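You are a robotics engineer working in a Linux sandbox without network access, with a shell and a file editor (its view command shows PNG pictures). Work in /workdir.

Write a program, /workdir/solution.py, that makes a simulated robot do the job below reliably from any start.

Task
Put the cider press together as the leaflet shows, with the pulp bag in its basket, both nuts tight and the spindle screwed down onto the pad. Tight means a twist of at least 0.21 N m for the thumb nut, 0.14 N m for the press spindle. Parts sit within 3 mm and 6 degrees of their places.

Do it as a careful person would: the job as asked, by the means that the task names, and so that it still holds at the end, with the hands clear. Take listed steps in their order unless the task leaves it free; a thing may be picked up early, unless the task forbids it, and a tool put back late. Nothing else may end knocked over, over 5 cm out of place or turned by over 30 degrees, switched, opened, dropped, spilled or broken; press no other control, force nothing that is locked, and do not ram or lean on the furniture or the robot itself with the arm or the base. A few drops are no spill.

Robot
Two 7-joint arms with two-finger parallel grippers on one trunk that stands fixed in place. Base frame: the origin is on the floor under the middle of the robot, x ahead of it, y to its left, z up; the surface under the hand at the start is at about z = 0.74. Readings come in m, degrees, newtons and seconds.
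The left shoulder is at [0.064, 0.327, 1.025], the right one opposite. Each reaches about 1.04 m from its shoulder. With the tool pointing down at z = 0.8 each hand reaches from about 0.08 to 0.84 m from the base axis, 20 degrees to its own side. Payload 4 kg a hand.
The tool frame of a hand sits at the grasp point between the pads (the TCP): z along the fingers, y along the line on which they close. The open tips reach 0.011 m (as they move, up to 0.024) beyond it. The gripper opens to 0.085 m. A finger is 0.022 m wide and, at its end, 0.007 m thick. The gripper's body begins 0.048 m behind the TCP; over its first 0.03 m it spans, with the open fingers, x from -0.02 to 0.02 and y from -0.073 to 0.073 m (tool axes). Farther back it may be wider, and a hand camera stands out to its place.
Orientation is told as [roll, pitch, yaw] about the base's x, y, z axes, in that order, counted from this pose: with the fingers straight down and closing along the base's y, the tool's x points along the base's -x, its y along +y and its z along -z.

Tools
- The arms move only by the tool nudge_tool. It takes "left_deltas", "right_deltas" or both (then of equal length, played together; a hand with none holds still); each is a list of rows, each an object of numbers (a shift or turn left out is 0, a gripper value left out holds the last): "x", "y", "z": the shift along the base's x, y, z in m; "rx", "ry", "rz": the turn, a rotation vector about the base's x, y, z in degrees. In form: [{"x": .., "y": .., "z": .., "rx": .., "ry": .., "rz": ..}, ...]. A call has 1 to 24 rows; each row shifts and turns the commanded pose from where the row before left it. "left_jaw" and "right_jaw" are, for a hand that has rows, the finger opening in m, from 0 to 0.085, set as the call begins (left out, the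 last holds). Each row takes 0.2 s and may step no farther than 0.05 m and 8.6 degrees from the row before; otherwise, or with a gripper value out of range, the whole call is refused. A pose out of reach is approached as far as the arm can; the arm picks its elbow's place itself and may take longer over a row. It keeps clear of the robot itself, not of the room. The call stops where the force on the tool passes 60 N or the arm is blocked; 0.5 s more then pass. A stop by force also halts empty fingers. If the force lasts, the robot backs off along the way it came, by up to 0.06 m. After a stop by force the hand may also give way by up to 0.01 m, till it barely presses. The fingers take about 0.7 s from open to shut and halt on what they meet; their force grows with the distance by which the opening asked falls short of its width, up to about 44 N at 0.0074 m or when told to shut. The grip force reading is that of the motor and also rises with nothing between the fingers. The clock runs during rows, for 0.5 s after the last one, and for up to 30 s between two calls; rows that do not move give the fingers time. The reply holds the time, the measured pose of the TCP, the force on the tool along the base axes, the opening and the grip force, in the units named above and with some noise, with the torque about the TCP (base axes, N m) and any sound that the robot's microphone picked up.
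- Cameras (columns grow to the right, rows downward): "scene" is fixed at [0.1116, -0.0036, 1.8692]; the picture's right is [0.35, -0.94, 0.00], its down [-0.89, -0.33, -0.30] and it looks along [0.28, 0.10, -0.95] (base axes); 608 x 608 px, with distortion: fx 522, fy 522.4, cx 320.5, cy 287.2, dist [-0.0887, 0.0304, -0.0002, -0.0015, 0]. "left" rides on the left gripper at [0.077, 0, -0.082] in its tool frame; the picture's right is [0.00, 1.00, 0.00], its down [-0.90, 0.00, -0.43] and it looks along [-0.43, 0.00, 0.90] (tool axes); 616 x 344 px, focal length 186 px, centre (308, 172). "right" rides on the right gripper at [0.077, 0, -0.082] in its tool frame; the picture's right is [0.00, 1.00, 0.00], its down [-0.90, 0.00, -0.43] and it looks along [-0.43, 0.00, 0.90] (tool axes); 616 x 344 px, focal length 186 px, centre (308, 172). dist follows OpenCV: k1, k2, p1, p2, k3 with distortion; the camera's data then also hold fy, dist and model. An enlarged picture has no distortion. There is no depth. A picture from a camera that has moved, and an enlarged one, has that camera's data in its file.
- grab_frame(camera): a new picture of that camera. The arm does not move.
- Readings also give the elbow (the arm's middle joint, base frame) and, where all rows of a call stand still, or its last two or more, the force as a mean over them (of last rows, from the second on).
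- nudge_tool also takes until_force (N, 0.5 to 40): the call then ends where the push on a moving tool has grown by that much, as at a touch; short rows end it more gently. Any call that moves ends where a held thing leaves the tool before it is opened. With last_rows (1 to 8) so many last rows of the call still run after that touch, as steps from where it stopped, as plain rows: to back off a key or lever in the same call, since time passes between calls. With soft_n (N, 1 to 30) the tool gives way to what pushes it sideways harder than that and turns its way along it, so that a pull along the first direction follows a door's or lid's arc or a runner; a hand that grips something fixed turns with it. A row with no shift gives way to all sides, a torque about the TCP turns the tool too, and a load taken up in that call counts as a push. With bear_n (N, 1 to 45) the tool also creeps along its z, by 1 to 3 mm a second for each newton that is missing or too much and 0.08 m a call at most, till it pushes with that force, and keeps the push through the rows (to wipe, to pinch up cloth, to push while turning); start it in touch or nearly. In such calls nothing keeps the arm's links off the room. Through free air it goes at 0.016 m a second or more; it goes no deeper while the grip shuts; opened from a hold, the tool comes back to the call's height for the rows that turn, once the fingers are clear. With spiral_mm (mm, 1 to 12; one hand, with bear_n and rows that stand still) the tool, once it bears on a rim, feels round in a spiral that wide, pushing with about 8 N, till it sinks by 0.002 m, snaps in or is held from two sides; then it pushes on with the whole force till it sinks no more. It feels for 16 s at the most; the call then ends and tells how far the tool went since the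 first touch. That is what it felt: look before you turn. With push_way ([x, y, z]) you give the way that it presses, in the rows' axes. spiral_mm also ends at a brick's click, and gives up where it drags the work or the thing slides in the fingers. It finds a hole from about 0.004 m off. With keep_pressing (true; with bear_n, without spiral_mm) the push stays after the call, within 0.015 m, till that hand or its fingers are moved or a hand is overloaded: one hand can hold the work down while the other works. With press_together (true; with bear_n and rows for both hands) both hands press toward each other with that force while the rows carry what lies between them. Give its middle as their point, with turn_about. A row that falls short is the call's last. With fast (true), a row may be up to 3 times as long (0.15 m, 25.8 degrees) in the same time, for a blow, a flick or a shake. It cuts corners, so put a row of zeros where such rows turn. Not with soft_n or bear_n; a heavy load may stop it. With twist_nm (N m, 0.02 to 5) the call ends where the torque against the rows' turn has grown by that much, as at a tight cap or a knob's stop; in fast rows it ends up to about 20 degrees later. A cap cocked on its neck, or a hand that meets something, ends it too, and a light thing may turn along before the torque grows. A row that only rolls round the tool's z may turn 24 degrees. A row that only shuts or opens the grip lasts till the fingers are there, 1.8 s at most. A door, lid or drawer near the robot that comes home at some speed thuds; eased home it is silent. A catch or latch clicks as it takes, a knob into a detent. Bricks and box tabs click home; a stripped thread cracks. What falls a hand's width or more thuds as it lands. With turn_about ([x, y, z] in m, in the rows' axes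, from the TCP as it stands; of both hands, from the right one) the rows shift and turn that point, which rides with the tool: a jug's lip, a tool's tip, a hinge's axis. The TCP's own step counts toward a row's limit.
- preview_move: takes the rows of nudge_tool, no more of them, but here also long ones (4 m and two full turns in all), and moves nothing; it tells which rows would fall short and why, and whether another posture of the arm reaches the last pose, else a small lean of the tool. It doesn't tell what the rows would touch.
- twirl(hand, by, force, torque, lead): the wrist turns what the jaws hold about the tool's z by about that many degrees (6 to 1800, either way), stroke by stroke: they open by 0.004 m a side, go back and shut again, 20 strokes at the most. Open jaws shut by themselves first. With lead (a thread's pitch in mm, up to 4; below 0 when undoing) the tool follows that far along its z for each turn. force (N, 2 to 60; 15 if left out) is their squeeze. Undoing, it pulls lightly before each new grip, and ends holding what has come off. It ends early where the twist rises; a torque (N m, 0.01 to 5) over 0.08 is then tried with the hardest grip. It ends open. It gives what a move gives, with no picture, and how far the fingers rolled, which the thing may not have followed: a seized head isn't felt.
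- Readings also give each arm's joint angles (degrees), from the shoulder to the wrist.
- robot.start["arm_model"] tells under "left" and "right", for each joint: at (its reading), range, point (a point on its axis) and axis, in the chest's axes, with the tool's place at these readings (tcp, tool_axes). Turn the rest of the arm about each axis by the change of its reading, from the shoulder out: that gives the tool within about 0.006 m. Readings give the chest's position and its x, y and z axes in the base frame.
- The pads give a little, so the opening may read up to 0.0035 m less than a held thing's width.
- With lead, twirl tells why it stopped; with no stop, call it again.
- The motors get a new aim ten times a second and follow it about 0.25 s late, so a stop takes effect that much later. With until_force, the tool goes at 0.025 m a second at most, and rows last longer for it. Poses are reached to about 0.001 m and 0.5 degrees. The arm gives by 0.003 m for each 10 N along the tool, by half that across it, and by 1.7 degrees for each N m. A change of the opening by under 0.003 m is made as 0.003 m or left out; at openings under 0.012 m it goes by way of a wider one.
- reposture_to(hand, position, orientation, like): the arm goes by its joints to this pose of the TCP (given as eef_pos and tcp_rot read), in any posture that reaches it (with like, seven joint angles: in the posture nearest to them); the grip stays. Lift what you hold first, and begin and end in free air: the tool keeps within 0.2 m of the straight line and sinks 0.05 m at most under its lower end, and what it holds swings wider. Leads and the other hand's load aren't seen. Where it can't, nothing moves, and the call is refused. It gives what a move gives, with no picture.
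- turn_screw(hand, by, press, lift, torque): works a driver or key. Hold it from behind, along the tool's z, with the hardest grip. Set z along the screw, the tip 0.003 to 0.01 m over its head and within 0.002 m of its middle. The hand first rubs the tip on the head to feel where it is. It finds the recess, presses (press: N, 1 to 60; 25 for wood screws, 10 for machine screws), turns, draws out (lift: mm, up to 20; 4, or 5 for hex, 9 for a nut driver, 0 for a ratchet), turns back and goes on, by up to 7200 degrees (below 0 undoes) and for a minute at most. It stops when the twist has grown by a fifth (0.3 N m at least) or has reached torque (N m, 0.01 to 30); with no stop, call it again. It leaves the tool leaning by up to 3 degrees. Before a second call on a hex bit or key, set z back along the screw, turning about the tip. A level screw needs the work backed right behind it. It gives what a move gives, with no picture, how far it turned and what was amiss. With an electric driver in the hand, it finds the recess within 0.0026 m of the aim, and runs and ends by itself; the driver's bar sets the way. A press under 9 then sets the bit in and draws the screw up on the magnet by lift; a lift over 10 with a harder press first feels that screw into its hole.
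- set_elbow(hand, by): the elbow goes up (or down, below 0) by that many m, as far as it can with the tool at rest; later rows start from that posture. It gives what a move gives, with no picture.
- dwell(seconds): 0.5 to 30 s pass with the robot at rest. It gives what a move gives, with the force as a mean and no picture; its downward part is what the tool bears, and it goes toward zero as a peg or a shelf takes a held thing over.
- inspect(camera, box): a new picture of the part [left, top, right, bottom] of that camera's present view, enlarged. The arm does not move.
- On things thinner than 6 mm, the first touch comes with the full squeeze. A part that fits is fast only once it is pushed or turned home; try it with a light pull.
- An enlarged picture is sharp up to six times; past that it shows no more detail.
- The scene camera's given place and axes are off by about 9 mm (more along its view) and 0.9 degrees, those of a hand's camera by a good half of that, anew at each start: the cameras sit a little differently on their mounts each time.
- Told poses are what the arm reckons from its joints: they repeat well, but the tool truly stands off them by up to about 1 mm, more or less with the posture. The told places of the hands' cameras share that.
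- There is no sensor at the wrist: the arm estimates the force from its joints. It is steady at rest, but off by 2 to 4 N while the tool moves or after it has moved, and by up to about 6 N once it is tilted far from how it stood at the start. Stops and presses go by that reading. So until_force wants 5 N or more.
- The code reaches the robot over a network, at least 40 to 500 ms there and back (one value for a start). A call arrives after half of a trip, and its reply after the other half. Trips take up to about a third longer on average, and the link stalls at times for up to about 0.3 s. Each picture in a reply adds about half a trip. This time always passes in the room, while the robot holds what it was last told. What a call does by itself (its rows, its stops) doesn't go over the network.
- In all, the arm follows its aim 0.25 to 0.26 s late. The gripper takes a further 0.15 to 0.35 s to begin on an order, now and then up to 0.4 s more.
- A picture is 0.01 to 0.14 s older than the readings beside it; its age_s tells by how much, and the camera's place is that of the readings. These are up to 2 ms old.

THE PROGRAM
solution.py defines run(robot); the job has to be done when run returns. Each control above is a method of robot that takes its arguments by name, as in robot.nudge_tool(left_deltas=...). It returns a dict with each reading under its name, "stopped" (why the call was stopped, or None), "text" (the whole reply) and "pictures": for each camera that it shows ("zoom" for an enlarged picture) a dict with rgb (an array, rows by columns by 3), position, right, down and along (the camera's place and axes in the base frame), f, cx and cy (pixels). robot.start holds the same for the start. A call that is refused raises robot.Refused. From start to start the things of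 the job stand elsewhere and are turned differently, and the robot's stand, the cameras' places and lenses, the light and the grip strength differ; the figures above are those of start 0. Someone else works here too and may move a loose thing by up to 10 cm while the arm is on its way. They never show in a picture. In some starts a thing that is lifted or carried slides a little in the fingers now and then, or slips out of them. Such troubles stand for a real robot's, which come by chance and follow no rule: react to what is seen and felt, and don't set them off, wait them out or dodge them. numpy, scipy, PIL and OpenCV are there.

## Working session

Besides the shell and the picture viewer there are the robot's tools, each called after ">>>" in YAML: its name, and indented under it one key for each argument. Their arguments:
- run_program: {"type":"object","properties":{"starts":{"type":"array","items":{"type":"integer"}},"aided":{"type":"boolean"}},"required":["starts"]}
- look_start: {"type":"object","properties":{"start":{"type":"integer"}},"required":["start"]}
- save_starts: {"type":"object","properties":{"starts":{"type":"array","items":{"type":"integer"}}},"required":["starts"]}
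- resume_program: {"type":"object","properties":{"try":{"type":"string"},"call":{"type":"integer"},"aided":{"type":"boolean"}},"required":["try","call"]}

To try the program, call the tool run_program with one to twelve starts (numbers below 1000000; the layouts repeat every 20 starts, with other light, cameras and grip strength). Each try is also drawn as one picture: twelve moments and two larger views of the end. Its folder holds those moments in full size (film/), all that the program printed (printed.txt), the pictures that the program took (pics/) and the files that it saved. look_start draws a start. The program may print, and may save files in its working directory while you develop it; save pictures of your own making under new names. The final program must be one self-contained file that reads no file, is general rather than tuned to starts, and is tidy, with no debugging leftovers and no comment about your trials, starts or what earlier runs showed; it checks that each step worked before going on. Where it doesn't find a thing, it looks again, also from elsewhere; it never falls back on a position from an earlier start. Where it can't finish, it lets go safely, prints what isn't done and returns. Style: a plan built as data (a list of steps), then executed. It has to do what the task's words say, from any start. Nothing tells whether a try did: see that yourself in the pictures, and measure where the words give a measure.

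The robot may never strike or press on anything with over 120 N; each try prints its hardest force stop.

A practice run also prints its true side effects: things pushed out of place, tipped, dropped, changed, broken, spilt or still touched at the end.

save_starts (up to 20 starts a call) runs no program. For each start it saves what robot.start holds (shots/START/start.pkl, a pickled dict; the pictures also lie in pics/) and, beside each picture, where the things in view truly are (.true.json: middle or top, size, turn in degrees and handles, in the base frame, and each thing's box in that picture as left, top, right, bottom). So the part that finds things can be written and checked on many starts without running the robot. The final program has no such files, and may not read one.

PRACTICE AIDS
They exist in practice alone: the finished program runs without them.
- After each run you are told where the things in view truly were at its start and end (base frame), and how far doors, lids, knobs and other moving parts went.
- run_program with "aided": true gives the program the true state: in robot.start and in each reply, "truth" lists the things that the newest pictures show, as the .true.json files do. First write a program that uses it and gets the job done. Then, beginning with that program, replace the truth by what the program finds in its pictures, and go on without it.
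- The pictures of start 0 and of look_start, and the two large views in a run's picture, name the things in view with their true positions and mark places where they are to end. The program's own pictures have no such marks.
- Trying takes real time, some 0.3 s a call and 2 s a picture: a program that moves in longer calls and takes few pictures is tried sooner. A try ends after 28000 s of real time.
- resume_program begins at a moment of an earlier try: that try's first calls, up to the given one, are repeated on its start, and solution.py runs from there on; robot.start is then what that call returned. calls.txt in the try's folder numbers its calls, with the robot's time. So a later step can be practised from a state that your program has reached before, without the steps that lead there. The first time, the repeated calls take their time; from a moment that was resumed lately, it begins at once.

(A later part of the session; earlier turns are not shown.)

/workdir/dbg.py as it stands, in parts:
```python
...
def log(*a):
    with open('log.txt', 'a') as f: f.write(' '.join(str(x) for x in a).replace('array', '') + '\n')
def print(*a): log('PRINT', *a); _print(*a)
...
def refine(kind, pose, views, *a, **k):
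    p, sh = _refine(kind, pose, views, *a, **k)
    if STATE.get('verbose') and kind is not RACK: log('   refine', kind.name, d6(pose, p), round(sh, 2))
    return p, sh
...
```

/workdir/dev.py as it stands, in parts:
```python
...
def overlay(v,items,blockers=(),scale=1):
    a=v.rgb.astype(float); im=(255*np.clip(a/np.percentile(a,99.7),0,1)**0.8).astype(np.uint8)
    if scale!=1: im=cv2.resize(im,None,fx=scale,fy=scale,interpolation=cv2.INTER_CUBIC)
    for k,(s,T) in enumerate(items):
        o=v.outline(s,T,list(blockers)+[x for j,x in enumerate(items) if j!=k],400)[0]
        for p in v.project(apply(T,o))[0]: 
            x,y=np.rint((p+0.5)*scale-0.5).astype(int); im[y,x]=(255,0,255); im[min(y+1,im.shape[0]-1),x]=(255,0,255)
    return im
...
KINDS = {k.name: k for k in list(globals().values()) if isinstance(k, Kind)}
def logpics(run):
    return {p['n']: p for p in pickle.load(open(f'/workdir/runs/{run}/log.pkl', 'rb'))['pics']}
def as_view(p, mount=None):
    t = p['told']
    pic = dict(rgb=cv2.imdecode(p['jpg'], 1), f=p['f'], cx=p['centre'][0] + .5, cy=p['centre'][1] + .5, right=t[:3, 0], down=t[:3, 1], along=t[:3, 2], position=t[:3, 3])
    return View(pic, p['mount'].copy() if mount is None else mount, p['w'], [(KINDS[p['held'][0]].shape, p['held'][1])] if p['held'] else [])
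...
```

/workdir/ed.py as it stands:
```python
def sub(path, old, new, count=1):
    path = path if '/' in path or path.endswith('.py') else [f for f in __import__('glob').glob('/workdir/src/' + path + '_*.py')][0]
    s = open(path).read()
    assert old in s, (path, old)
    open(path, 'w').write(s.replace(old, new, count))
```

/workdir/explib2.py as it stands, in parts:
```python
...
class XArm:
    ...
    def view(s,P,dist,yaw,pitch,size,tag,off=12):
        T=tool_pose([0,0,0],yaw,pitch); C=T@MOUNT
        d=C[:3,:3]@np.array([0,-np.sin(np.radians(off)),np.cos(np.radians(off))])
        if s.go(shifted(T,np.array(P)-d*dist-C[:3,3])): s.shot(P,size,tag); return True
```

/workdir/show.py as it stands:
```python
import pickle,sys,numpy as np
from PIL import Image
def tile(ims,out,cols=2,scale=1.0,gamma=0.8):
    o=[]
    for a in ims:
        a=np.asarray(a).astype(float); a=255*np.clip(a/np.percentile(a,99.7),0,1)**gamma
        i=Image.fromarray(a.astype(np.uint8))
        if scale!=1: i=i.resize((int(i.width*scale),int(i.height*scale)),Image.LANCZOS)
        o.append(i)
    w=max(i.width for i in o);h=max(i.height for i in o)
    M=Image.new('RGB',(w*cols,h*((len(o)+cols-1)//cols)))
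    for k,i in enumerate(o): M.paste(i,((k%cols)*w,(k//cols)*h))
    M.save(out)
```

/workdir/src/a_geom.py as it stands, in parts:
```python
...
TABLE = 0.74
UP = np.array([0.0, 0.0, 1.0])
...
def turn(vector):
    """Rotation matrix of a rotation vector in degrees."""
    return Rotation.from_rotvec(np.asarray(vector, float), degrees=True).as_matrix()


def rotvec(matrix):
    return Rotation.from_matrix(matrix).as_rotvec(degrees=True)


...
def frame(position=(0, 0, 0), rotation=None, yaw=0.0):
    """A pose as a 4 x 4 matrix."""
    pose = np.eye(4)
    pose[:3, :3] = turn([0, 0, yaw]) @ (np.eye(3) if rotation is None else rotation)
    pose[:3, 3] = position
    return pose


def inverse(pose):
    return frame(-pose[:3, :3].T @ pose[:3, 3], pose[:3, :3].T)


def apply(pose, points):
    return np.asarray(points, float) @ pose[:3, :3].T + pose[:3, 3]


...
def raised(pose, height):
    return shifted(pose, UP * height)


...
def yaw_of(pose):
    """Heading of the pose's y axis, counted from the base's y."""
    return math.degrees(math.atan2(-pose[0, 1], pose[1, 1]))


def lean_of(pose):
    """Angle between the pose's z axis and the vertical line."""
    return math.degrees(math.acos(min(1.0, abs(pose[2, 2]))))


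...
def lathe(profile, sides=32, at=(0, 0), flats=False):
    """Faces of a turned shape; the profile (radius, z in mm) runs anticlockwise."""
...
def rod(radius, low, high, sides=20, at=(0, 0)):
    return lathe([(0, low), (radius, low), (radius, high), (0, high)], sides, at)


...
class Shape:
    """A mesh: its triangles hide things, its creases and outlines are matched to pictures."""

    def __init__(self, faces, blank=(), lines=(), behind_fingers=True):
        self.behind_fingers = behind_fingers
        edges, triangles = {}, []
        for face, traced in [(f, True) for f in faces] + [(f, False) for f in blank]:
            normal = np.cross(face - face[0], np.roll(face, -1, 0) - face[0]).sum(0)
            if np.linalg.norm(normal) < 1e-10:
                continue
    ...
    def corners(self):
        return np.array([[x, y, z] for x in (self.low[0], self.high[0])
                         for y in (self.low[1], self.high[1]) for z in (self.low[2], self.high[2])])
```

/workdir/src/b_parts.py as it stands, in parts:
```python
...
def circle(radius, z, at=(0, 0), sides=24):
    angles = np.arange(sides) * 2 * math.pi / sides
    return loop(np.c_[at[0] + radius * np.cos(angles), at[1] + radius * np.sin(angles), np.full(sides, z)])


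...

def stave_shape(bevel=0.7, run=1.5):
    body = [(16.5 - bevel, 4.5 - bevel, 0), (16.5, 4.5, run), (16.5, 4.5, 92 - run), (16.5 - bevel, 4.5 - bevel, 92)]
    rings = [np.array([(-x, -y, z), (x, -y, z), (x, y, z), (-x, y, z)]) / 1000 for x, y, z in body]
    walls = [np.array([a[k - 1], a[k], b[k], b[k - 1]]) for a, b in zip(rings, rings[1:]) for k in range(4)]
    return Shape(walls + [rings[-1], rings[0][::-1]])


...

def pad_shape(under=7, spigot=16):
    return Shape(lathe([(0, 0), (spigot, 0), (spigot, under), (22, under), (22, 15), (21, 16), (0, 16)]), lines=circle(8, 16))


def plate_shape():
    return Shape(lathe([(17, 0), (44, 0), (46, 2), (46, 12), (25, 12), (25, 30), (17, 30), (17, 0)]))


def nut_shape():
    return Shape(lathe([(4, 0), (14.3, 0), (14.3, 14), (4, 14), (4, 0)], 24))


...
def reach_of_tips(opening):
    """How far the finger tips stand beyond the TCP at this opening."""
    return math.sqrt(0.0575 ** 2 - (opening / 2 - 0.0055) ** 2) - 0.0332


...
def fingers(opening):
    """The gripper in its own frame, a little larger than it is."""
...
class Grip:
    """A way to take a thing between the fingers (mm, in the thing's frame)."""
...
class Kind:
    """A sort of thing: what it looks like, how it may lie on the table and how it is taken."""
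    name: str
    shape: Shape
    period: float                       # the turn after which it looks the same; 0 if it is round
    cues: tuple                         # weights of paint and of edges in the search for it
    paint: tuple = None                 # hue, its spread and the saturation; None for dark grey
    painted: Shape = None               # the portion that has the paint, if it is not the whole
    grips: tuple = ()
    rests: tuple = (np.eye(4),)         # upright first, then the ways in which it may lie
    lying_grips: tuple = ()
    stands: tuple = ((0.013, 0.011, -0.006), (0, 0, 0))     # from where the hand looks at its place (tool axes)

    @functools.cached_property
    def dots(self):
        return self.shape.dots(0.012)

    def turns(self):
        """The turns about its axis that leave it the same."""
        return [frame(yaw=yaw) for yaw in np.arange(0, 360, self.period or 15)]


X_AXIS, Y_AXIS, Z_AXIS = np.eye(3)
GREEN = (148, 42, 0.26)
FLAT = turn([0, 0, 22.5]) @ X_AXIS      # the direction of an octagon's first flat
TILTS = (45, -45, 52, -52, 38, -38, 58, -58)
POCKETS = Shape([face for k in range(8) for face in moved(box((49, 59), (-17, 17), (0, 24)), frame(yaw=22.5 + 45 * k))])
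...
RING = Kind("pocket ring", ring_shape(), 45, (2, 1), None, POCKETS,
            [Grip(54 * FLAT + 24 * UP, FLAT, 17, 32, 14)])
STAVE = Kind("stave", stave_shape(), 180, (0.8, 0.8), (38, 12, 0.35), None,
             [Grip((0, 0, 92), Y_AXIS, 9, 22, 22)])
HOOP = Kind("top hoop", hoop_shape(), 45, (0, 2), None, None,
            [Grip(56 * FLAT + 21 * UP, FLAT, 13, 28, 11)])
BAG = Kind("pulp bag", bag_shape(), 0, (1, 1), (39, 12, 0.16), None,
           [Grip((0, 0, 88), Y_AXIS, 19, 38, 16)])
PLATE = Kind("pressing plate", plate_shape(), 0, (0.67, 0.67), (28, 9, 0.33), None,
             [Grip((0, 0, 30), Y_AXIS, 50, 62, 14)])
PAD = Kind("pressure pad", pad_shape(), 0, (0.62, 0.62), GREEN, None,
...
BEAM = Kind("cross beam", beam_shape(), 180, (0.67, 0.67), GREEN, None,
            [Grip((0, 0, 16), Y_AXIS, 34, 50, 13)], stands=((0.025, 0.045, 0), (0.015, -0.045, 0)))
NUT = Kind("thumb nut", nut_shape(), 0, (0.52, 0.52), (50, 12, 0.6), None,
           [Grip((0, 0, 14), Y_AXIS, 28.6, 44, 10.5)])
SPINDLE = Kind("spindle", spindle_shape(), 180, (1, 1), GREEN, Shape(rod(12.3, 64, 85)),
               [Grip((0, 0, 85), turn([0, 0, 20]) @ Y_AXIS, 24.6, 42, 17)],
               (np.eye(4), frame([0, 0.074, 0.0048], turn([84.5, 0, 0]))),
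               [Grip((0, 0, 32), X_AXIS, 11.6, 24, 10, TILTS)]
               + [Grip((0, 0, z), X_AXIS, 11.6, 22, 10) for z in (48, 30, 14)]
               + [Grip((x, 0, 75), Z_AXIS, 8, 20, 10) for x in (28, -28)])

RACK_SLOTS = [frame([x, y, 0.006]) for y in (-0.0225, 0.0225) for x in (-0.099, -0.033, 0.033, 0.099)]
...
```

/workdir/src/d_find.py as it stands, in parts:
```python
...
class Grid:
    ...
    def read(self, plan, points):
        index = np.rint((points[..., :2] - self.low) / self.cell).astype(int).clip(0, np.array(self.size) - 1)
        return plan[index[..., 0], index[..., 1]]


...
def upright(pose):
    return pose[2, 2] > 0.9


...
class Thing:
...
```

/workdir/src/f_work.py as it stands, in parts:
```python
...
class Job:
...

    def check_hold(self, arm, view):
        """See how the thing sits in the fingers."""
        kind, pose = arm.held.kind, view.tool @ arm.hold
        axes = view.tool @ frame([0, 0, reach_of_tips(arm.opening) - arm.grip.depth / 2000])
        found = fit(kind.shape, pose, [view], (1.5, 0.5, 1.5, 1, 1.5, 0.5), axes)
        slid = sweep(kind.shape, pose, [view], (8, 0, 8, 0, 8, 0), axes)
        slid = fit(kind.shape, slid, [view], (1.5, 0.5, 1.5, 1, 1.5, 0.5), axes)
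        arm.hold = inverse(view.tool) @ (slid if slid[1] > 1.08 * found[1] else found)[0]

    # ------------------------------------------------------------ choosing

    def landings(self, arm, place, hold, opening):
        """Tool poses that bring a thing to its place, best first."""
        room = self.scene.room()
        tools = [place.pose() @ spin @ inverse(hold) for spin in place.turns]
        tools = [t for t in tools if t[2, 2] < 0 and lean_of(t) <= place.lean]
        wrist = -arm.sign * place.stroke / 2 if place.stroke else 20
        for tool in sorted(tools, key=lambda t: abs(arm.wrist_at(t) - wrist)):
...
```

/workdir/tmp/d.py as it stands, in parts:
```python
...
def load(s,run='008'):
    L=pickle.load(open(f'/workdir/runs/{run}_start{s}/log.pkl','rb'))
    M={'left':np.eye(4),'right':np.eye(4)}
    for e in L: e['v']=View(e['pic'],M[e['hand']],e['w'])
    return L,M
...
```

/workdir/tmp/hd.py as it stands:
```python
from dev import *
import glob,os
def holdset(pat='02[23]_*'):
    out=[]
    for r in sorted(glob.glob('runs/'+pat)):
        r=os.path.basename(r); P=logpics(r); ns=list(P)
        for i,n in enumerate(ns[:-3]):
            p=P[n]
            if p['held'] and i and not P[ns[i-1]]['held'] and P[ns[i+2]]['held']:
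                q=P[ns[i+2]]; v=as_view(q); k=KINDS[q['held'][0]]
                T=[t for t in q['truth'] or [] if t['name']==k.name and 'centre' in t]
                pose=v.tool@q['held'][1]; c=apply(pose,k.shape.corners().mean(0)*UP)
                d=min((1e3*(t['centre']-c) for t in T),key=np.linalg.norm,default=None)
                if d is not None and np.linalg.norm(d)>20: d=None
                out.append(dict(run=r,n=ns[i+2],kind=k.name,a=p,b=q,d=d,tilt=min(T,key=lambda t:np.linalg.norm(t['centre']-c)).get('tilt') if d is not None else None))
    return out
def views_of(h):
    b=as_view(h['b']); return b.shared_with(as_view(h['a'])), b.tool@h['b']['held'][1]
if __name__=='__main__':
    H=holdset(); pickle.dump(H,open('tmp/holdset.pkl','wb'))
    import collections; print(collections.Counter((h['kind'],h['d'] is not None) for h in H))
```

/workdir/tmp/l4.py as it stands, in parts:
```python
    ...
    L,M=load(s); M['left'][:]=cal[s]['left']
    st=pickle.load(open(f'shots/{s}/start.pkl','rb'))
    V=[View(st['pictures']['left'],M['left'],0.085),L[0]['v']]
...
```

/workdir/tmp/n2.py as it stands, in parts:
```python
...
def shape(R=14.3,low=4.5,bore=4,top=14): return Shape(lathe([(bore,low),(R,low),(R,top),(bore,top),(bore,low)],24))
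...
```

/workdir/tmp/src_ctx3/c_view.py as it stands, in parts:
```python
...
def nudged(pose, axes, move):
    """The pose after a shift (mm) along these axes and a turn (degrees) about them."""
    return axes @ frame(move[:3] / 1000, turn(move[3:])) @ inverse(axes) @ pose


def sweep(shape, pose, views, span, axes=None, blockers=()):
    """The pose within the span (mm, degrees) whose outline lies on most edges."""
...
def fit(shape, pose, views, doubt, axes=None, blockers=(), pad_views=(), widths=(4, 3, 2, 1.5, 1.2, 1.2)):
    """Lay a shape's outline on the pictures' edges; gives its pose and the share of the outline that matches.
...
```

```bash
cd /workdir && cp -r src tmp/src_ctx4 && cat ed.py && cat > tmp/e1.py <<'E'
from ed import sub
sub('b','''def pad_shape(under=7, spigot=16):
    return Shape(lathe([(0, 0), (spigot, 0), (spigot, under), (22, under), (22, 15), (21, 16), (0, 16)]), lines=circle(8, 16))
''','''def pad_shape():
    return Shape(lathe([(0, 0), (16, 0), (16, 6.7), (22, 6.7), (22, 15.6), (0, 15.6)]), lines=circle(7.4, 15.6))
''')
sub('b','(17, 0), (44, 0), (46, 2), (46, 12), (25, 12), (25, 30), (17, 30), (17, 0)','(16.8, 0), (45.5, 0), (46.5, 1), (46.5, 12), (25.2, 12), (25.2, 30.2), (16.8, 30.2), (16.8, 0)')
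sub('b','''Shape(lathe([(4, 0), (14.3, 0), (14.3, 14), (4, 14), (4, 0)], 24))''','''Shape(lathe([(4.4, 4.2), (14.7, 4.2), (14.7, 14), (4.4, 14), (4.4, 4.2)], 24), rod(8, 0, 4.2, 12))''')
sub('b','def stave_shape(bevel=0.7, run=1.5):','def stave_shape(bevel=0.85, run=1.3):')
sub('b','''    stands: tuple = ((0.013, 0.011, -0.006), (0, 0, 0))     # from where the hand looks at its place (tool axes)
''','''    firm: bool = True                   # whether it keeps its bearing in the fingers
    rolls: tuple = (0,)                 # how far it may roll as they close
''')
sub('b','[Grip(54 * FLAT + 24 * UP, FLAT, 17, 32, 14)])','[Grip(54 * FLAT + 24 * UP, FLAT, 17, 32, 15.5)], firm=False)')
sub('b','''             [Grip((0, 0, 92), Y_AXIS, 9, 22, 22)])''','''             [Grip((0, 0, 92), Y_AXIS, 9, 22, 28)],
             (np.eye(4), frame([0, 0.046, 0.0045], turn([90, 0, 0]))),
             [Grip((0, 0, 70), X_AXIS, 33, 48, 10, TILTS), Grip((0, 0, 46), X_AXIS, 33, 48, 10)])''')
sub('b','[Grip(56 * FLAT + 21 * UP, FLAT, 13, 28, 11)])','[Grip(56 * FLAT + 21 * UP, FLAT, 13, 28, 11)], firm=False)')
sub('b','Y_AXIS, 19, 38, 16)','Y_AXIS, 20, 38, 20)')
sub('b','Y_AXIS, 50, 62, 14)','Y_AXIS, 50, 62, 15.5)')
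sub('b','[Grip((0, 0, 16), Y_AXIS, 34, 50, 13)], stands=((0.025, 0.045, 0), (0.015, -0.045, 0)))','[Grip((0, 0, 16), Y_AXIS, 34, 50, 14)], firm=False)')
sub('b','Y_AXIS, 28.6, 44, 10.5)','Y_AXIS, 28.6, 44, 12)')
sub('b','turn([0, 0, 20]) @ Y_AXIS','turn([0, 0, 29]) @ Y_AXIS')
sub('b','''for x in (28, -28)])
''','''for x in (28, -28)], firm=False, rolls=(0, -8, 8, -16, 16, 24))
''')
sub('f','''    def check_hold(self, arm, view):
        """See how the thing sits in the fingers."""
        kind, pose = arm.held.kind, view.tool @ arm.hold
        axes = view.tool @ frame([0, 0, reach_of_tips(arm.opening) - arm.grip.depth / 2000])
        found = fit(kind.shape, pose, [view], (1.5, 0.5, 1.5, 1, 1.5, 0.5), axes)
        slid = sweep(kind.shape, pose, [view], (8, 0, 8, 0, 8, 0), axes)
        slid = fit(kind.shape, slid, [view], (1.5, 0.5, 1.5, 1, 1.5, 0.5), axes)
        arm.hold = inverse(view.tool) @ (slid if slid[1] > 1.08 * found[1] else found)[0]
''','''    def check_hold(self, arm, view, knocked):
        """See how the thing sits in the fingers; a firm thing only slides down, unless it has met something."""
        kind, pose, best = arm.held.kind, view.tool @ arm.hold, 0.0
        axes = frame(apply(view.tool, UP * (reach_of_tips(arm.opening) - arm.grip.depth / 2000)), yaw=yaw_of(view.tool))
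        doubt, tilts = (0, 0.3, 2, 0, 0, 0), (0,)
        if knocked or not kind.firm:
            doubt, tilts = (0.3 if kind.firm else 1, 0.5, 2, 1, 2, len(kind.rolls) / 2), (0, -4, 4)
        for slide, tilt, roll in itertools.product((0, 3, 6, 9, 12), tilts, kind.rolls):
            start = nudged(pose, axes, np.array([0, 0, -slide, 0, tilt, 0])) @ frame(yaw=roll)
            found, share = fit(kind.shape, start, [view], doubt, axes)
            merit = share * (1 - 0.004 * slide - 0.004 * abs(tilt))
            if merit > best:
                arm.hold, best = inverse(view.tool) @ found, merit
''')
E
./py tmp/e1.py && cat > tmp/a6.py <<'E'
from dev import *
import types,time
sys.path.insert(0,'tmp')
from hd import views_of
H=pickle.load(open('tmp/holdset.pkl','rb'))
OLD={'stave':22,'pocket ring':14,'pulp bag':16,'pressing plate':14,'cross beam':13,'thumb nut':10.5}
def run(h,knocked):
    v,T=views_of(h); k=KINDS[h['kind']]
    arm=types.SimpleNamespace(held=Thing(k,T),hold=h['b']['held'][1],opening=h['b']['w'],grip=types.SimpleNamespace(depth=OLD.get(k.name,k.grips[0].depth)))
    Job.check_hold(None,arm,v,knocked); P=v.tool@arm.hold
    c=k.shape.corners().mean(0)*UP; R=turn([0,0,yaw_of(v.tool)])
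    return v,P,np.r_[1e3*(apply(P,c)-apply(T,c))@R, rotvec(P[:3,:3]@T[:3,:3].T)@R]
if __name__=='__main__':
    import collections; D=collections.defaultdict(list); t=time.time()
    for h in H:
        if h['kind']=='spindle': continue
        v,P,d=run(h,len(sys.argv)>1)
        tz=h['d'][2] if h['d'] is not None else np.nan
        if abs(tz)>1.5 or abs(d[2])>1.8 or abs(d[4])>1.5 or abs(d[0])>1.2: print(h['run'],h['n'],h['kind'],d.round(1),'true dz',round(tz,1),'tilt',h['tilt'])
        else: D[h['kind']].append(np.r_[d,tz])
    for k,v in D.items(): print(k,len(v),np.nanmean(v,0).round(1),np.nanstd(v,0).round(1))
    print(time.time()-t)
E
./py tmp/a6.py
```

```text
def sub(path, old, new, count=1):
    path = path if '/' in path or path.endswith('.py') else [f for f in __import__('glob').glob('/workdir/src/' + path + '_*.py')][0]
    s = open(path).read()
    assert old in s, (path, old)
    open(path, 'w').write(s.replace(old, new, count))
023_start0 82 stave [-0.   0.  -3.2  0.  -0.   0. ] true dz -2.5 tilt 0
023_start0 129 stave [-0.  -0.1 -2.9  0.  -0.  -0. ] true dz -3.7 tilt 0
023_start0 305 stave [ 0.   0.2 -4.7  0.   0.   0. ] true dz -4.4 tilt 1
023_start1 81 stave [ 0.   0.2 -7.5  0.  -0.   0. ] true dz -7.8 tilt 0
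023_start1 195 stave [  0.    0.3 -13.6  -0.   -0.    0. ] true dz -12.3 tilt 0
023_start1 252 stave [ -0.    0.2 -11.   -0.   -0.    0. ] true dz -9.7 tilt 1
023_start1 312 top hoop [ 0.3 -0.3 -4.6  0.5 -1.   0.2] true dz -5.4 tilt 1
023_start1 339 pulp bag [ 0.  -0.3 -4.2 -0.   0.   0. ] true dz -3.7 tilt 1
023_start2 126 stave [ 0.  -0.1 -1.8  0.  -0.   0. ] true dz -2.2 tilt 1
023_start3 72 pocket ring [-0.4 -0.2 -3.6 -1.2  0.1  0. ] true dz -4.2 tilt 1
023_start3 106 stave [-0.  -0.  -3.5  0.   0.  -0. ] true dz -3.8 tilt 0
023_start3 297 top hoop [ 0.1  0.1 -7.2 -2.   0.1  0.1] true dz -8.5 tilt 3
023_start3 411 thumb nut [-0.  -0.  -2.5  0.   0.  -0. ] true dz nan tilt None
023_start5 146 stave [ 0.   0.1 -2.1  0.   0.   0. ] true dz -2.5 tilt 0
023_start5 384 thumb nut [-0.   0.1  2.2  0.   0.  -0. ] true dz -0.1 tilt 1
023_start6 415 thumb nut [ 0.  -0.1 -5.1 -0.   0.   0. ] true dz 0.2 tilt 1
023_start7 56 pocket ring [ 0.2  0.4 -8.2  1.9  0.4 -0.2] true dz -9.4 tilt 2
023_start7 166 stave [-0.  -0.1 -3.4  0.   0.  -0. ] true dz -4.9 tilt 0
023_start7 349 cross beam [-0.2 -0.  -0.7 -0.  -0.7  0.1] true dz -1.7 tilt 0
thumb nut 13 [-0.  -0.   0.7  0.   0.   0.  -0.1] [0.  0.1 0.6 0.  0.  0.  0.4]
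pocket ring 6 [ 0.1 -0.1  0.6  0.   0.1 -0.1 -0. ] [0.1 0.1 0.2 0.1 0.1 0.2 0.2]
stave 54 [ 0.   0.   0.  -0.   0.  -0.  -0.2] [0.  0.1 0.4 0.  0.  0.  0.4]
top hoop 6 [-0.2 -0.4  1.3 -0.3 -0.4 -0.   0.1] [0.2 0.3 0.4 0.2 0.2 0.1 0.4]
pulp bag 7 [ 0.  -0.  -0.2 -0.   0.  -0.  -0. ] [0.  0.1 0.8 0.  0.  0.  0.4]
pressing plate 8 [-0.  -0.   0.4  0.  -0.   0.   0.1] [0.  0.1 0.4 0.  0.  0.  0.1]
pressure pad 8 [ 0.  -0.1 -0.3 -0.  -0.   0.   0. ] [0.  0.1 0.2 0.  0.  0.  0.3]
cross beam 7 [ 0.1 -0.1  0.9  0.  -0.2  0.1  0.3] [0.4 0.  0.8 0.  0.7 0.1 0.4]
21.759329795837402
```

```bash
cd /workdir && cat > tmp/a7.py <<'E'
from dev import *
sys.path.insert(0,'tmp')
import a6
ims=[]
for h in a6.H:
    if h['kind']=='thumb nut':
        v,T=a6.views_of(h)
        r=[]
        for dz in (0,-3,-6):
            P,sh=fit(NUT.shape,raised(T,dz/1e3),[v],(2,0.3,2,0,0,0),v.tool); r.append((round(sh,2),(1e3*(P[:3,3]-T[:3,3])@v.tool[:3,:3]).round(1)))
        _,P,d=a6.run(h,False)
        print(h['run'],h['n'],'w',round(h['b']['w']*1e3,1),'true',None if h['d'] is None else (h['d']@v.tool[:3,:3]).round(1),'zonly',d[2].round(1),max(r,key=lambda x:x[0]))
        if (h['run'][-1],h['n']) in (('6',415),('5',384),('3',411)): ims+=[overlay(v,[(NUT.shape,T)]),overlay(v,[(NUT.shape,P)])]
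tile(ims,'tmp/o.png',2,1,1)
E
./py tmp/a7.py
```

```text
022_start4 344 w 26.9 true None zonly 0.4 (0.73, array([ 0.5, -0.1, -1. ]))
022_start4 405 w 28.5 true [-0.2 -0.9 -0.4] zonly 1.2 (0.75, array([-0.9, -0.1, -0. ]))
023_start0 502 w 26.9 true None zonly -0.4 (0.75, array([-0.2,  0. ,  0.6]))
023_start1 438 w 26.7 true [-0.4 -0.9 -0. ] zonly -0.1 (0.76, array([-0.4, -0. ,  0.6]))
023_start1 477 w 28.4 true None zonly 0.9 (0.81, array([-0.5, -0. , -0.1]))
023_start2 387 w 26.7 true None zonly 0.9 (0.77, array([-1.1, -0. ,  0.5]))
023_start3 411 w 26.8 true None zonly -2.5 (0.82, array([-0.5, -0. ,  3.2]))
023_start5 384 w 26.9 true [-0.3 -1.3  0.1] zonly 2.2 (0.73, array([-1. ,  0.2, -0.9]))
023_start5 439 w 28.3 true None zonly 1.1 (0.77, array([-1.2, -0. ,  0.3]))
023_start5 475 w 28.1 true None zonly 1.0 (0.81, array([-0.8,  0.1, -0. ]))
023_start6 378 w 28.5 true None zonly 1.6 (0.68, array([-1.4,  0.1,  0.2]))
023_start6 415 w 26.9 true [-1.5  1.  -0.2] zonly -5.1 (0.26, array([-1.2, -0.1,  7.1]))
023_start7 383 w 28.4 true [-1.3  0.3  0.3] zonly 1.0 (0.74, array([-0.9, -0. ,  0.1]))
023_start7 424 w 28.4 true None zonly 0.3 (0.75, array([-0.1, -0. , -0.2]))
023_start8 402 w 27.8 true [ 0.1 -0.5  0.5] zonly 0.1 (0.74, array([-0.8,  0.1,  0.9]))
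023_start8 443 w 26.6 true None zonly 0.9 (0.77, array([-0.9, -0.1,  0.3]))
```

View /workdir/tmp/o.png

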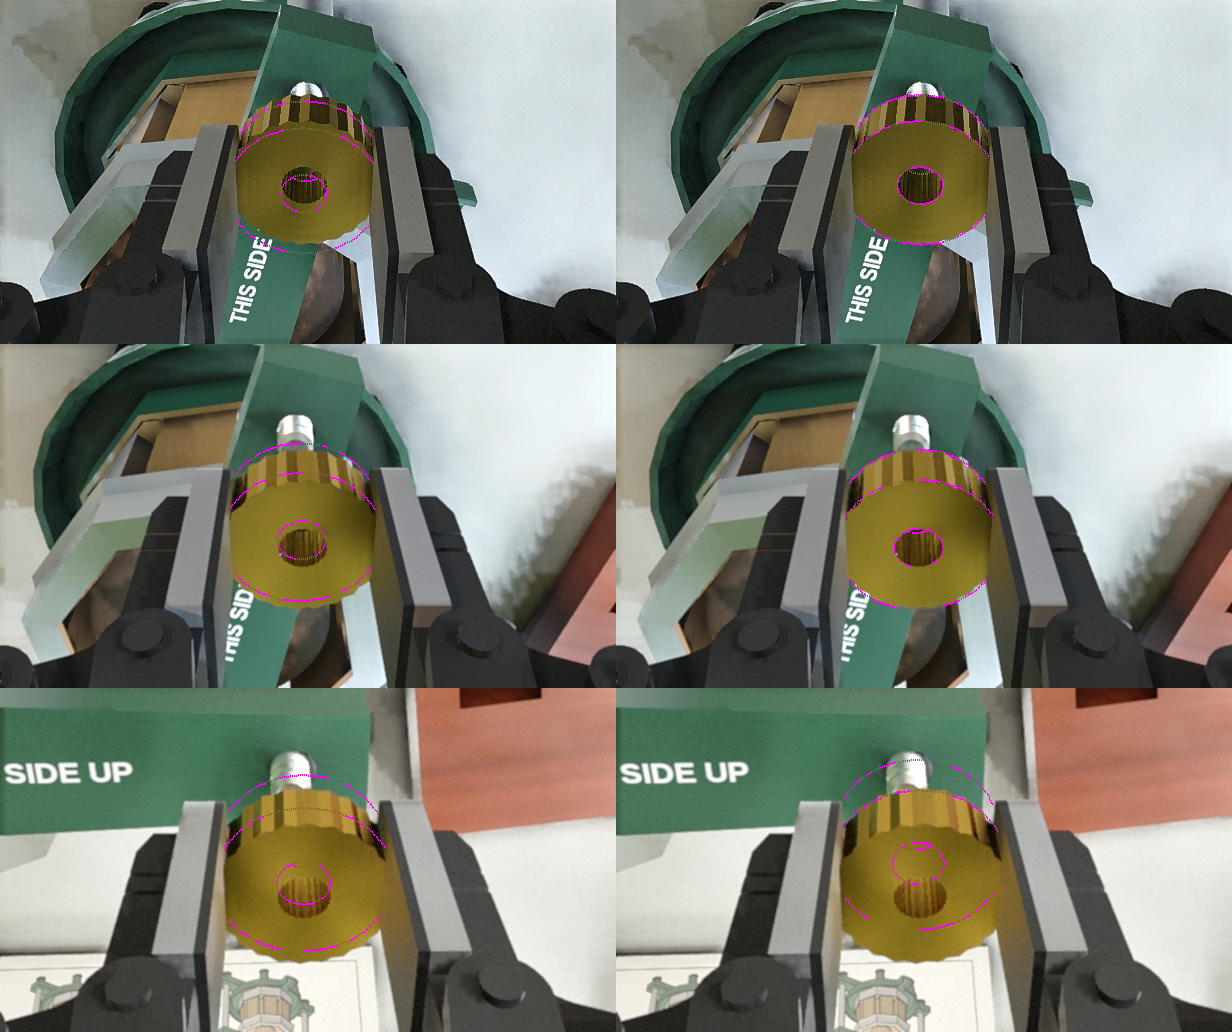

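```bash
cd /workdir && cat > tmp/e1.py <<'E'
from ed import sub
sub('b','''    firm: bool = True                   # whether it keeps its bearing in the fingers
    rolls: tuple = (0,)                 # how far it may roll as they close
''','''    play: tuple = (1.5, 0.3, 2, 0, 0, 0)    # how it may shift (mm) and turn (degrees) between the fingers
''')
sub('b','FLAT, 17, 32, 15.5)], firm=False)','FLAT, 17, 32, 15.5)], play=LOOSE)')
sub('b','FLAT, 13, 28, 11)], firm=False)','FLAT, 13, 28, 11)], play=LOOSE)')
sub('b','34, 50, 14)], firm=False)','34, 50, 14)], play=LOOSE)')
sub('b','Grip((0, 0, 46), X_AXIS, 33, 48, 10)])','Grip((0, 0, 46), X_AXIS, 33, 48, 10)], (0, 0.3, 2, 0, 0, 0))')
sub('b',', firm=False, rolls=(0, -8, 8, -16, 16, 24))',', (1, 0.5, 2, 1, 2, 3))')
sub('b','''GREEN = (148, 42, 0.26)
''','''GREEN = (148, 42, 0.26)
LOOSE = (1, 0.5, 2, 1, 2, 0.5)
''')
s=open('src/f_work.py').read(); a=s.index('    def check_hold'); b=s.index('    # ------------------------------------------------------------ choosing')
open('src/f_work.py','w').write(s[:a]+'''    def check_hold(self, arm, view, knocked):
        """See how the thing sits in the fingers: it may have slid down, rolled or, by a knock, tilted."""
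        kind, pose, best = arm.held.kind, view.tool @ arm.hold, 0.0
        axes = frame(apply(view.tool, UP * (reach_of_tips(arm.opening) - arm.grip.depth / 2000)), yaw=yaw_of(view.tool))
        doubt = np.maximum(kind.play, np.array([0, 0, 0, 0.5, 2, 0]) * knocked)
        shifts, tilts, rolls = (starts if doubt[k] > 1 else (0,) for k, starts in
                                ((0, (0, -2, 2)), (4, (0, -4, 4)), (5, range(-24, 25, 8))))
        for slide, shift, tilt, roll in itertools.product((0, 3, 6, 9, 12), shifts, tilts, rolls):
            start = nudged(pose, axes, np.array([shift, 0, -slide, 0, tilt, 0])) @ frame(yaw=roll)
            found, share = fit(kind.shape, start, [view], doubt, axes)
            merit = share * (1 - 0.004 * slide - 0.004 * abs(tilt))
            if merit > best:
                arm.hold, best = inverse(view.tool) @ found, merit

'''+s[b:])
E
./py tmp/e1.py && ./py tmp/a6.py | grep -v "stave \[" ; cat > tmp/a7.py <<'E'
from dev import *
sys.path.insert(0,'tmp')
import a6,time
ims=[]
for h in a6.H:
    if h['kind']=='spindle':
        t=time.time(); v,P,d=a6.run(h,False); T=v.tool@h['b']['held'][1]
        print(h['run'],h['n'],round(lean_of(P)),d.round(1),'tip',(1e3*(P[:3,3]-T[:3,3])@turn([0,0,yaw_of(v.tool)])).round(1),round(fit(SPINDLE.shape,P,[v],(0,)*6,widths=(1.2,))[1],2),round(time.time()-t,1))
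        if lean_of(P)<20: ims+=[overlay(v,[(SPINDLE.shape,P)])]
tile(ims[:9],'tmp/o.png',3,0.75,1)
E
./py tmp/a7.py
```

```text
023_start1 312 top hoop [ 0.3 -0.3 -4.6  0.5 -1.   0.2] true dz -5.4 tilt 1
023_start1 339 pulp bag [ 0.2 -0.1 -2.4 -0.   0.   0. ] true dz -3.7 tilt 1
023_start3 72 pocket ring [-0.4 -0.2 -3.6 -1.2  0.1  0. ] true dz -4.2 tilt 1
023_start3 297 top hoop [ 0.1  0.1 -7.2 -2.   0.1  0.1] true dz -8.5 tilt 3
023_start3 411 thumb nut [ 0.5 -0.  -3.2  0.   0.  -0. ] true dz nan tilt None
023_start5 384 thumb nut [ 1.2  0.2  0.7  0.   0.  -0. ] true dz -0.1 tilt 1
023_start5 439 thumb nut [ 1.3 -0.  -0.2  0.   0.   0. ] true dz nan tilt None
023_start6 378 thumb nut [ 1.5  0.1 -0.3 -0.  -0.  -0. ] true dz nan tilt None
023_start6 415 thumb nut [ 3.5  0.1 -0.8 -0.   0.   0. ] true dz 0.2 tilt 1
023_start7 56 pocket ring [ 0.2  0.4 -8.2  1.9  0.4 -0.2] true dz -9.4 tilt 2
023_start7 349 cross beam [-0.2 -0.  -0.7 -0.  -0.7  0.1] true dz -1.7 tilt 0
thumb nut 11 [ 0.6 -0.  -0.2  0.   0.   0.  -0.1] [0.4 0.1 0.5 0.  0.  0.  0.4]
pocket ring 6 [ 0.1 -0.1  0.6  0.   0.1 -0.1 -0. ] [0.1 0.1 0.2 0.1 0.1 0.2 0.2]
stave 54 [ 0.   0.   0.  -0.   0.  -0.  -0.2] [0.  0.1 0.4 0.  0.  0.  0.4]
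top hoop 6 [-0.2 -0.4  1.3 -0.3 -0.4 -0.   0.1] [0.2 0.3 0.4 0.2 0.2 0.1 0.4]
pulp bag 7 [-0.5 -0.   0.4 -0.   0.  -0.  -0. ] [0.5 0.2 0.5 0.  0.  0.  0.4]
pressing plate 8 [ 0.2 -0.   0.2  0.  -0.   0.   0.1] [0.2 0.1 0.3 0.  0.  0.  0.1]
pressure pad 8 [-0.1 -0.1 -0.1 -0.  -0.   0.   0. ] [0.4 0.1 0.4 0.  0.  0.  0.3]
cross beam 7 [ 0.1 -0.1  0.9  0.  -0.2  0.1  0.3] [0.4 0.  0.8 0.  0.7 0.1 0.4]
29.09814453125
022_start4 469 81 [ 0.3  0.2 -0.3 19.9  2.4 -2.3] tip [ 0.1  0.7 -1.7] 0.63 2.4
022_start4 494 4 [-0.9 -0.2  0.6 -1.3 -3.9 23.2] tip [ 2.  -0.5  0.7] 0.75 0.9
022_start4 517 1 [ 0.3  0.  -0.3 -0.3 -0.3  0.1] tip [ 0.5 -0.2 -0.3] 0.65 1.8
023_start1 505 0 [-0.3 -0.  -0.1 -0.4  0.1  1.5] tip [-0.4 -0.3 -0.1] 0.63 1.8
023_start5 506 83 [  0.4   0.1   0.5  -1.  -23.5   1.7] tip [ 1.  -0.  -0.2] 0.66 2.2
023_start5 530 7 [ 1.  -0.3 -1.4 -1.1 -7.5  6.6] tip [ 6.6 -0.8 -1. ] 0.54 0.9
023_start5 554 1 [ 1.5 -0.2 -0.8  0.2 -0.9 15.8] tip [ 2.1  0.  -0.8] 0.53 1.7
023_start7 458 78 [ 0.2  0.2 -3.6 -7.9 -5.  -2.7] tip [ 0.8  1.3 -7.2] 0.67 0.9
023_start7 486 83 [ 0.1 -0.   1.3  7.9  2.8 -1.3] tip [-0.2 -0.4 -0.7] 0.59 1.7
023_start7 509 0 [ 0.5  0.1 -0.8  0.2  0.4 -8.3] tip [ 0.2  0.2 -0.8] 0.54 2.4
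023_start8 488 85 [-0.3  0.  -0.5 -6.5 -0.1  1.1] tip [-0.3  0.4 -0.3] 0.55 2.4
023_start8 514 0 [ 0.8 -0.2  1.3  0.1  0.2  6.9] tip [ 0.6 -0.2  1.3] 0.56 3.1
023_start8 537 1 [ 0.5  0.1 -0.6  0.3 -0.1  8.9] tip [ 0.5  0.3 -0.6] 0.6 1.7
```

View /workdir/tmp/o.png

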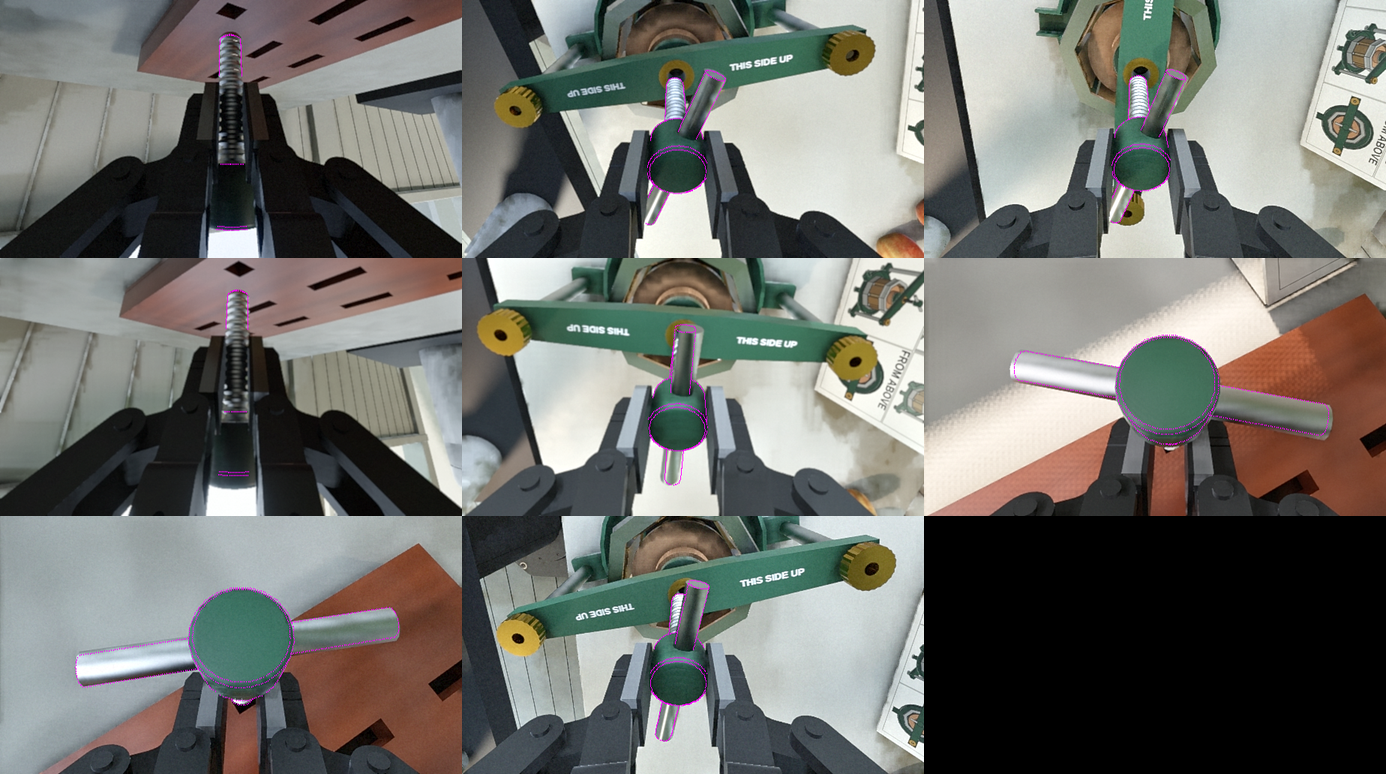

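```bash
cd /workdir && cat > tmp/e1.py <<'E'
from ed import sub
sub('f','''            merit = share * (1 - 0.004 * slide - 0.004 * abs(tilt))
''','''            change = inverse(axes) @ found @ inverse(pose) @ axes
            cost = np.abs(np.r_[1000 * change[:3, 3], rotvec(change[:3, :3])]) @ [0.015, 0, 0.004, 0.015, 0.025, 0.003]
            merit = share * (1 - cost / (1 + 2 * knocked))
''')
E
./py tmp/e1.py && ./py tmp/a6.py | grep -v "^[a-z]"|head -14 ; ./py tmp/a7.py;  cat > tmp/a8.py <<'E'
from dev import *
sys.path.insert(0,'tmp')
import a6
ims=[]
for h in a6.H:
    if (h['run'][-1],h['n']) in (('4',494),('5',530)):
        v,P,d=a6.run(h,False); T=v.tool@h['b']['held'][1]
        ims+=[overlay(v,[(SPINDLE.shape,T)]),overlay(v,[(SPINDLE.shape,P)])]
tile([i[:,200:420] for i in ims],'tmp/o.png',4,1.5,0.6)
E
./py tmp/a8.py
```

```text
023_start0 82 stave [-0.   0.  -3.2  0.  -0.   0. ] true dz -2.5 tilt 0
023_start0 129 stave [-0.  -0.1 -2.9  0.  -0.  -0. ] true dz -3.7 tilt 0
023_start0 305 stave [ 0.   0.2 -4.7  0.   0.   0. ] true dz -4.4 tilt 1
023_start1 81 stave [ 0.   0.2 -7.5  0.  -0.   0. ] true dz -7.8 tilt 0
023_start1 195 stave [  0.    0.3 -13.6  -0.   -0.    0. ] true dz -12.3 tilt 0
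023_start1 252 stave [ -0.    0.2 -11.   -0.   -0.    0. ] true dz -9.7 tilt 1
023_start1 312 top hoop [ 0.3 -0.4 -4.8  0.3 -0.8  0.2] true dz -5.4 tilt 1
023_start1 339 pulp bag [ 0.2 -0.1 -3.  -0.   0.   0. ] true dz -3.7 tilt 1
023_start2 126 stave [ 0.  -0.1 -1.8  0.  -0.   0. ] true dz -2.2 tilt 1
023_start3 72 pocket ring [-0.4 -0.2 -3.6 -1.2  0.1  0. ] true dz -4.2 tilt 1
023_start3 106 stave [-0.  -0.  -3.5  0.   0.  -0. ] true dz -3.8 tilt 0
023_start3 297 top hoop [ 0.2  0.2 -7.4 -1.8  0.1  0.1] true dz -8.5 tilt 3
023_start3 411 thumb nut [ 0.7 -0.  -3.4  0.   0.  -0. ] true dz nan tilt None
023_start5 146 stave [ 0.   0.1 -2.1  0.   0.   0. ] true dz -2.5 tilt 0
022_start4 469 81 [ 0.5  0.1 -0.5 10.2  2.1 -1. ] tip [ 0.3  0.5 -1.9] 0.55 2.1
022_start4 494 2 [-1.8 -0.2  0.2 -0.4 -1.9 -0.6] tip [-0.4 -0.5  0.2] 0.73 0.9
022_start4 517 1 [ 0.3  0.  -0.3 -0.3 -0.3  0.1] tip [ 0.5 -0.2 -0.3] 0.65 1.7
023_start1 505 0 [-0.3 -0.  -0.1 -0.4  0.1  1.5] tip [-0.4 -0.3 -0.1] 0.63 1.7
023_start5 506 83 [ 0.1 -0.   0.9 -1.  -1.2 -0.9] tip [ 0.9 -0.1  0.1] 0.6 2.1
023_start5 530 3 [-0.3 -0.2  0.9 -0.3 -3.5 -0.8] tip [ 2.3 -0.5  1. ] 0.48 0.9
023_start5 554 1 [ 1.5 -0.2 -0.8  0.2 -0.9 15.8] tip [ 2.1  0.  -0.8] 0.53 1.7
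023_start7 458 78 [ 0.3  0.2 -3.7 -0.  -5.1 -1.4] tip [ 0.9  1.3 -7.5] 0.67 1.1
023_start7 486 83 [ 0.1 -0.   1.3  7.9  2.8 -1.3] tip [-0.2 -0.4 -0.7] 0.59 2.0
023_start7 509 0 [ 0.5  0.1 -0.8  0.2  0.4 -8.3] tip [ 0.2  0.2 -0.8] 0.54 2.6
023_start8 488 84 [-0.7 -0.   0.2  1.   0.3  0.4] tip [-0.7  0.3 -0. ] 0.53 2.2
023_start8 514 0 [ 0.8 -0.2  1.3  0.1  0.2  6.9] tip [ 0.6 -0.2  1.3] 0.56 2.7
023_start8 537 1 [ 0.5  0.1 -0.6  0.3 -0.1  8.9] tip [ 0.5  0.3 -0.6] 0.6 1.6
```

View /workdir/tmp/o.png

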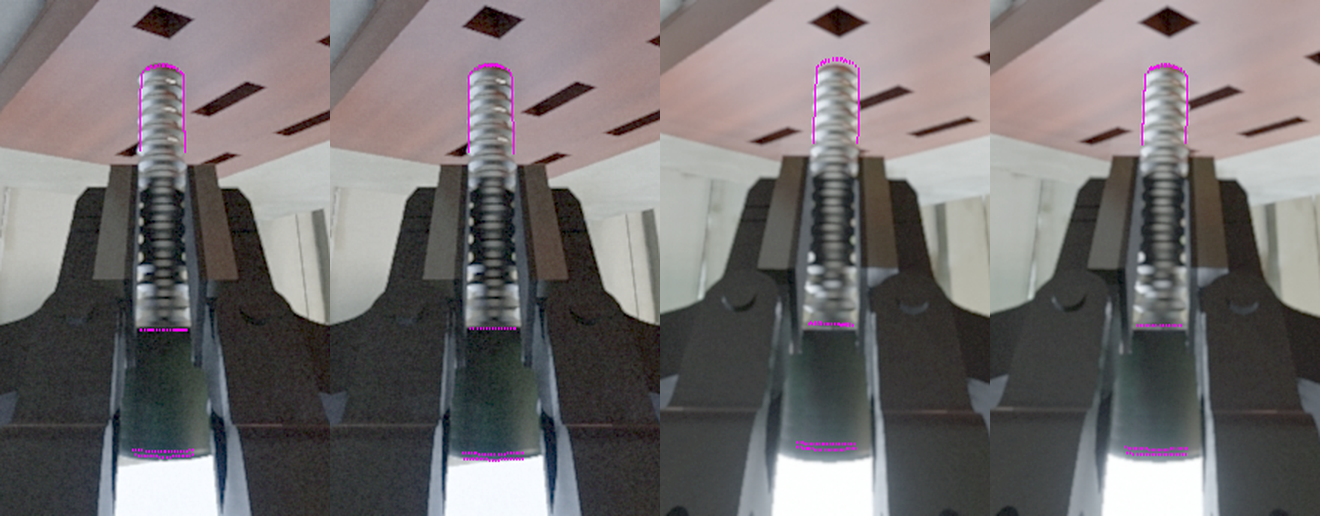

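```bash
cd /workdir && cat > tmp/a9.py <<'E'
from dev import *
import glob,os
for r in sorted(glob.glob('runs/0[12]*')):
    r=os.path.basename(r)
    if not os.path.exists(f'runs/{r}/log.pkl'): continue
    try: P=logpics(r)
    except Exception: continue
    ns=list(P)
    for i,n in enumerate(ns):
        p=P[n]
        if i>2 and p['held'] and p['held'][0]=='spindle' and not P[ns[i-1]]['held']:
            T=[T for nm,T,h in P[ns[i-1]]['things'] if nm=='spindle'][0]
            if upright(T): continue
            V=[as_view(P[ns[i-k]]) for k in (1,2)]
            Q,sh=refine(SPINDLE,T,V,()); Q,sh=refine(SPINDLE,Q,V,())
            print(r,n,'tip z',round(1e3*(Q[2,3]-TABLE),1),'neck z',round(1e3*(apply(Q,[0,0,.064])[2]-TABLE),1),'lean',round(lean_of(Q),1),'roll',round(math.degrees(math.asin(Q[2,0])),1),round(sh,2))
E
./py tmp/a9.py
```

```text
016_start4 409 tip z 3.0 neck z 11.1 lean 82.7 roll -7.2 0.64
016_start4 433 tip z 1.1 neck z 8.4 lean 83.5 roll -7.5 0.63
017_start4 430 tip z 4.8 neck z 13.1 lean 82.6 roll 0.7 0.65
022_start4 466 tip z 6.3 neck z 11.5 lean 85.3 roll 5.5 0.7
022_start4 491 tip z 4.6 neck z 10.0 lean 85.2 roll -4.5 0.62
023_start5 503 tip z 5.4 neck z 11.5 lean 84.5 roll 3.7 0.64
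023_start5 527 tip z 5.5 neck z 10.6 lean 85.4 roll 5.7 0.58
023_start7 455 tip z 5.2 neck z 13.1 lean 83.0 roll -10.7 0.79
023_start7 483 tip z 1.9 neck z 8.7 lean 83.9 roll -1.3 0.69
023_start7 506 tip z 1.1 neck z 10.9 lean 81.2 roll -8.9 0.69
023_start8 485 tip z 4.7 neck z 12.1 lean 83.3 roll 7.9 0.77
023_start8 511 tip z 5.5 neck z 11.1 lean 84.9 roll 3.6 0.7
```

```bash
cd /workdir && cat > tmp/a10.py <<'E'
from dev import *
ims=[]
for s in (11,12,13,14,16,17,19,9,10):
    st=pickle.load(open(f'shots/{s}/start.pkl','rb')); a=st['pictures']['scene']['rgb']
    a=a[60:360,30:330].copy(); a=cv2.resize(a,None,fx=1.4,fy=1.4,interpolation=cv2.INTER_CUBIC); cv2.putText(a,str(s),(5,25),0,0.9,(255,0,0),2); ims.append(a)
tile(ims,'tmp/o.png',3,1,0.9)
E
./py tmp/a10.py
```

```text
(no output)
```

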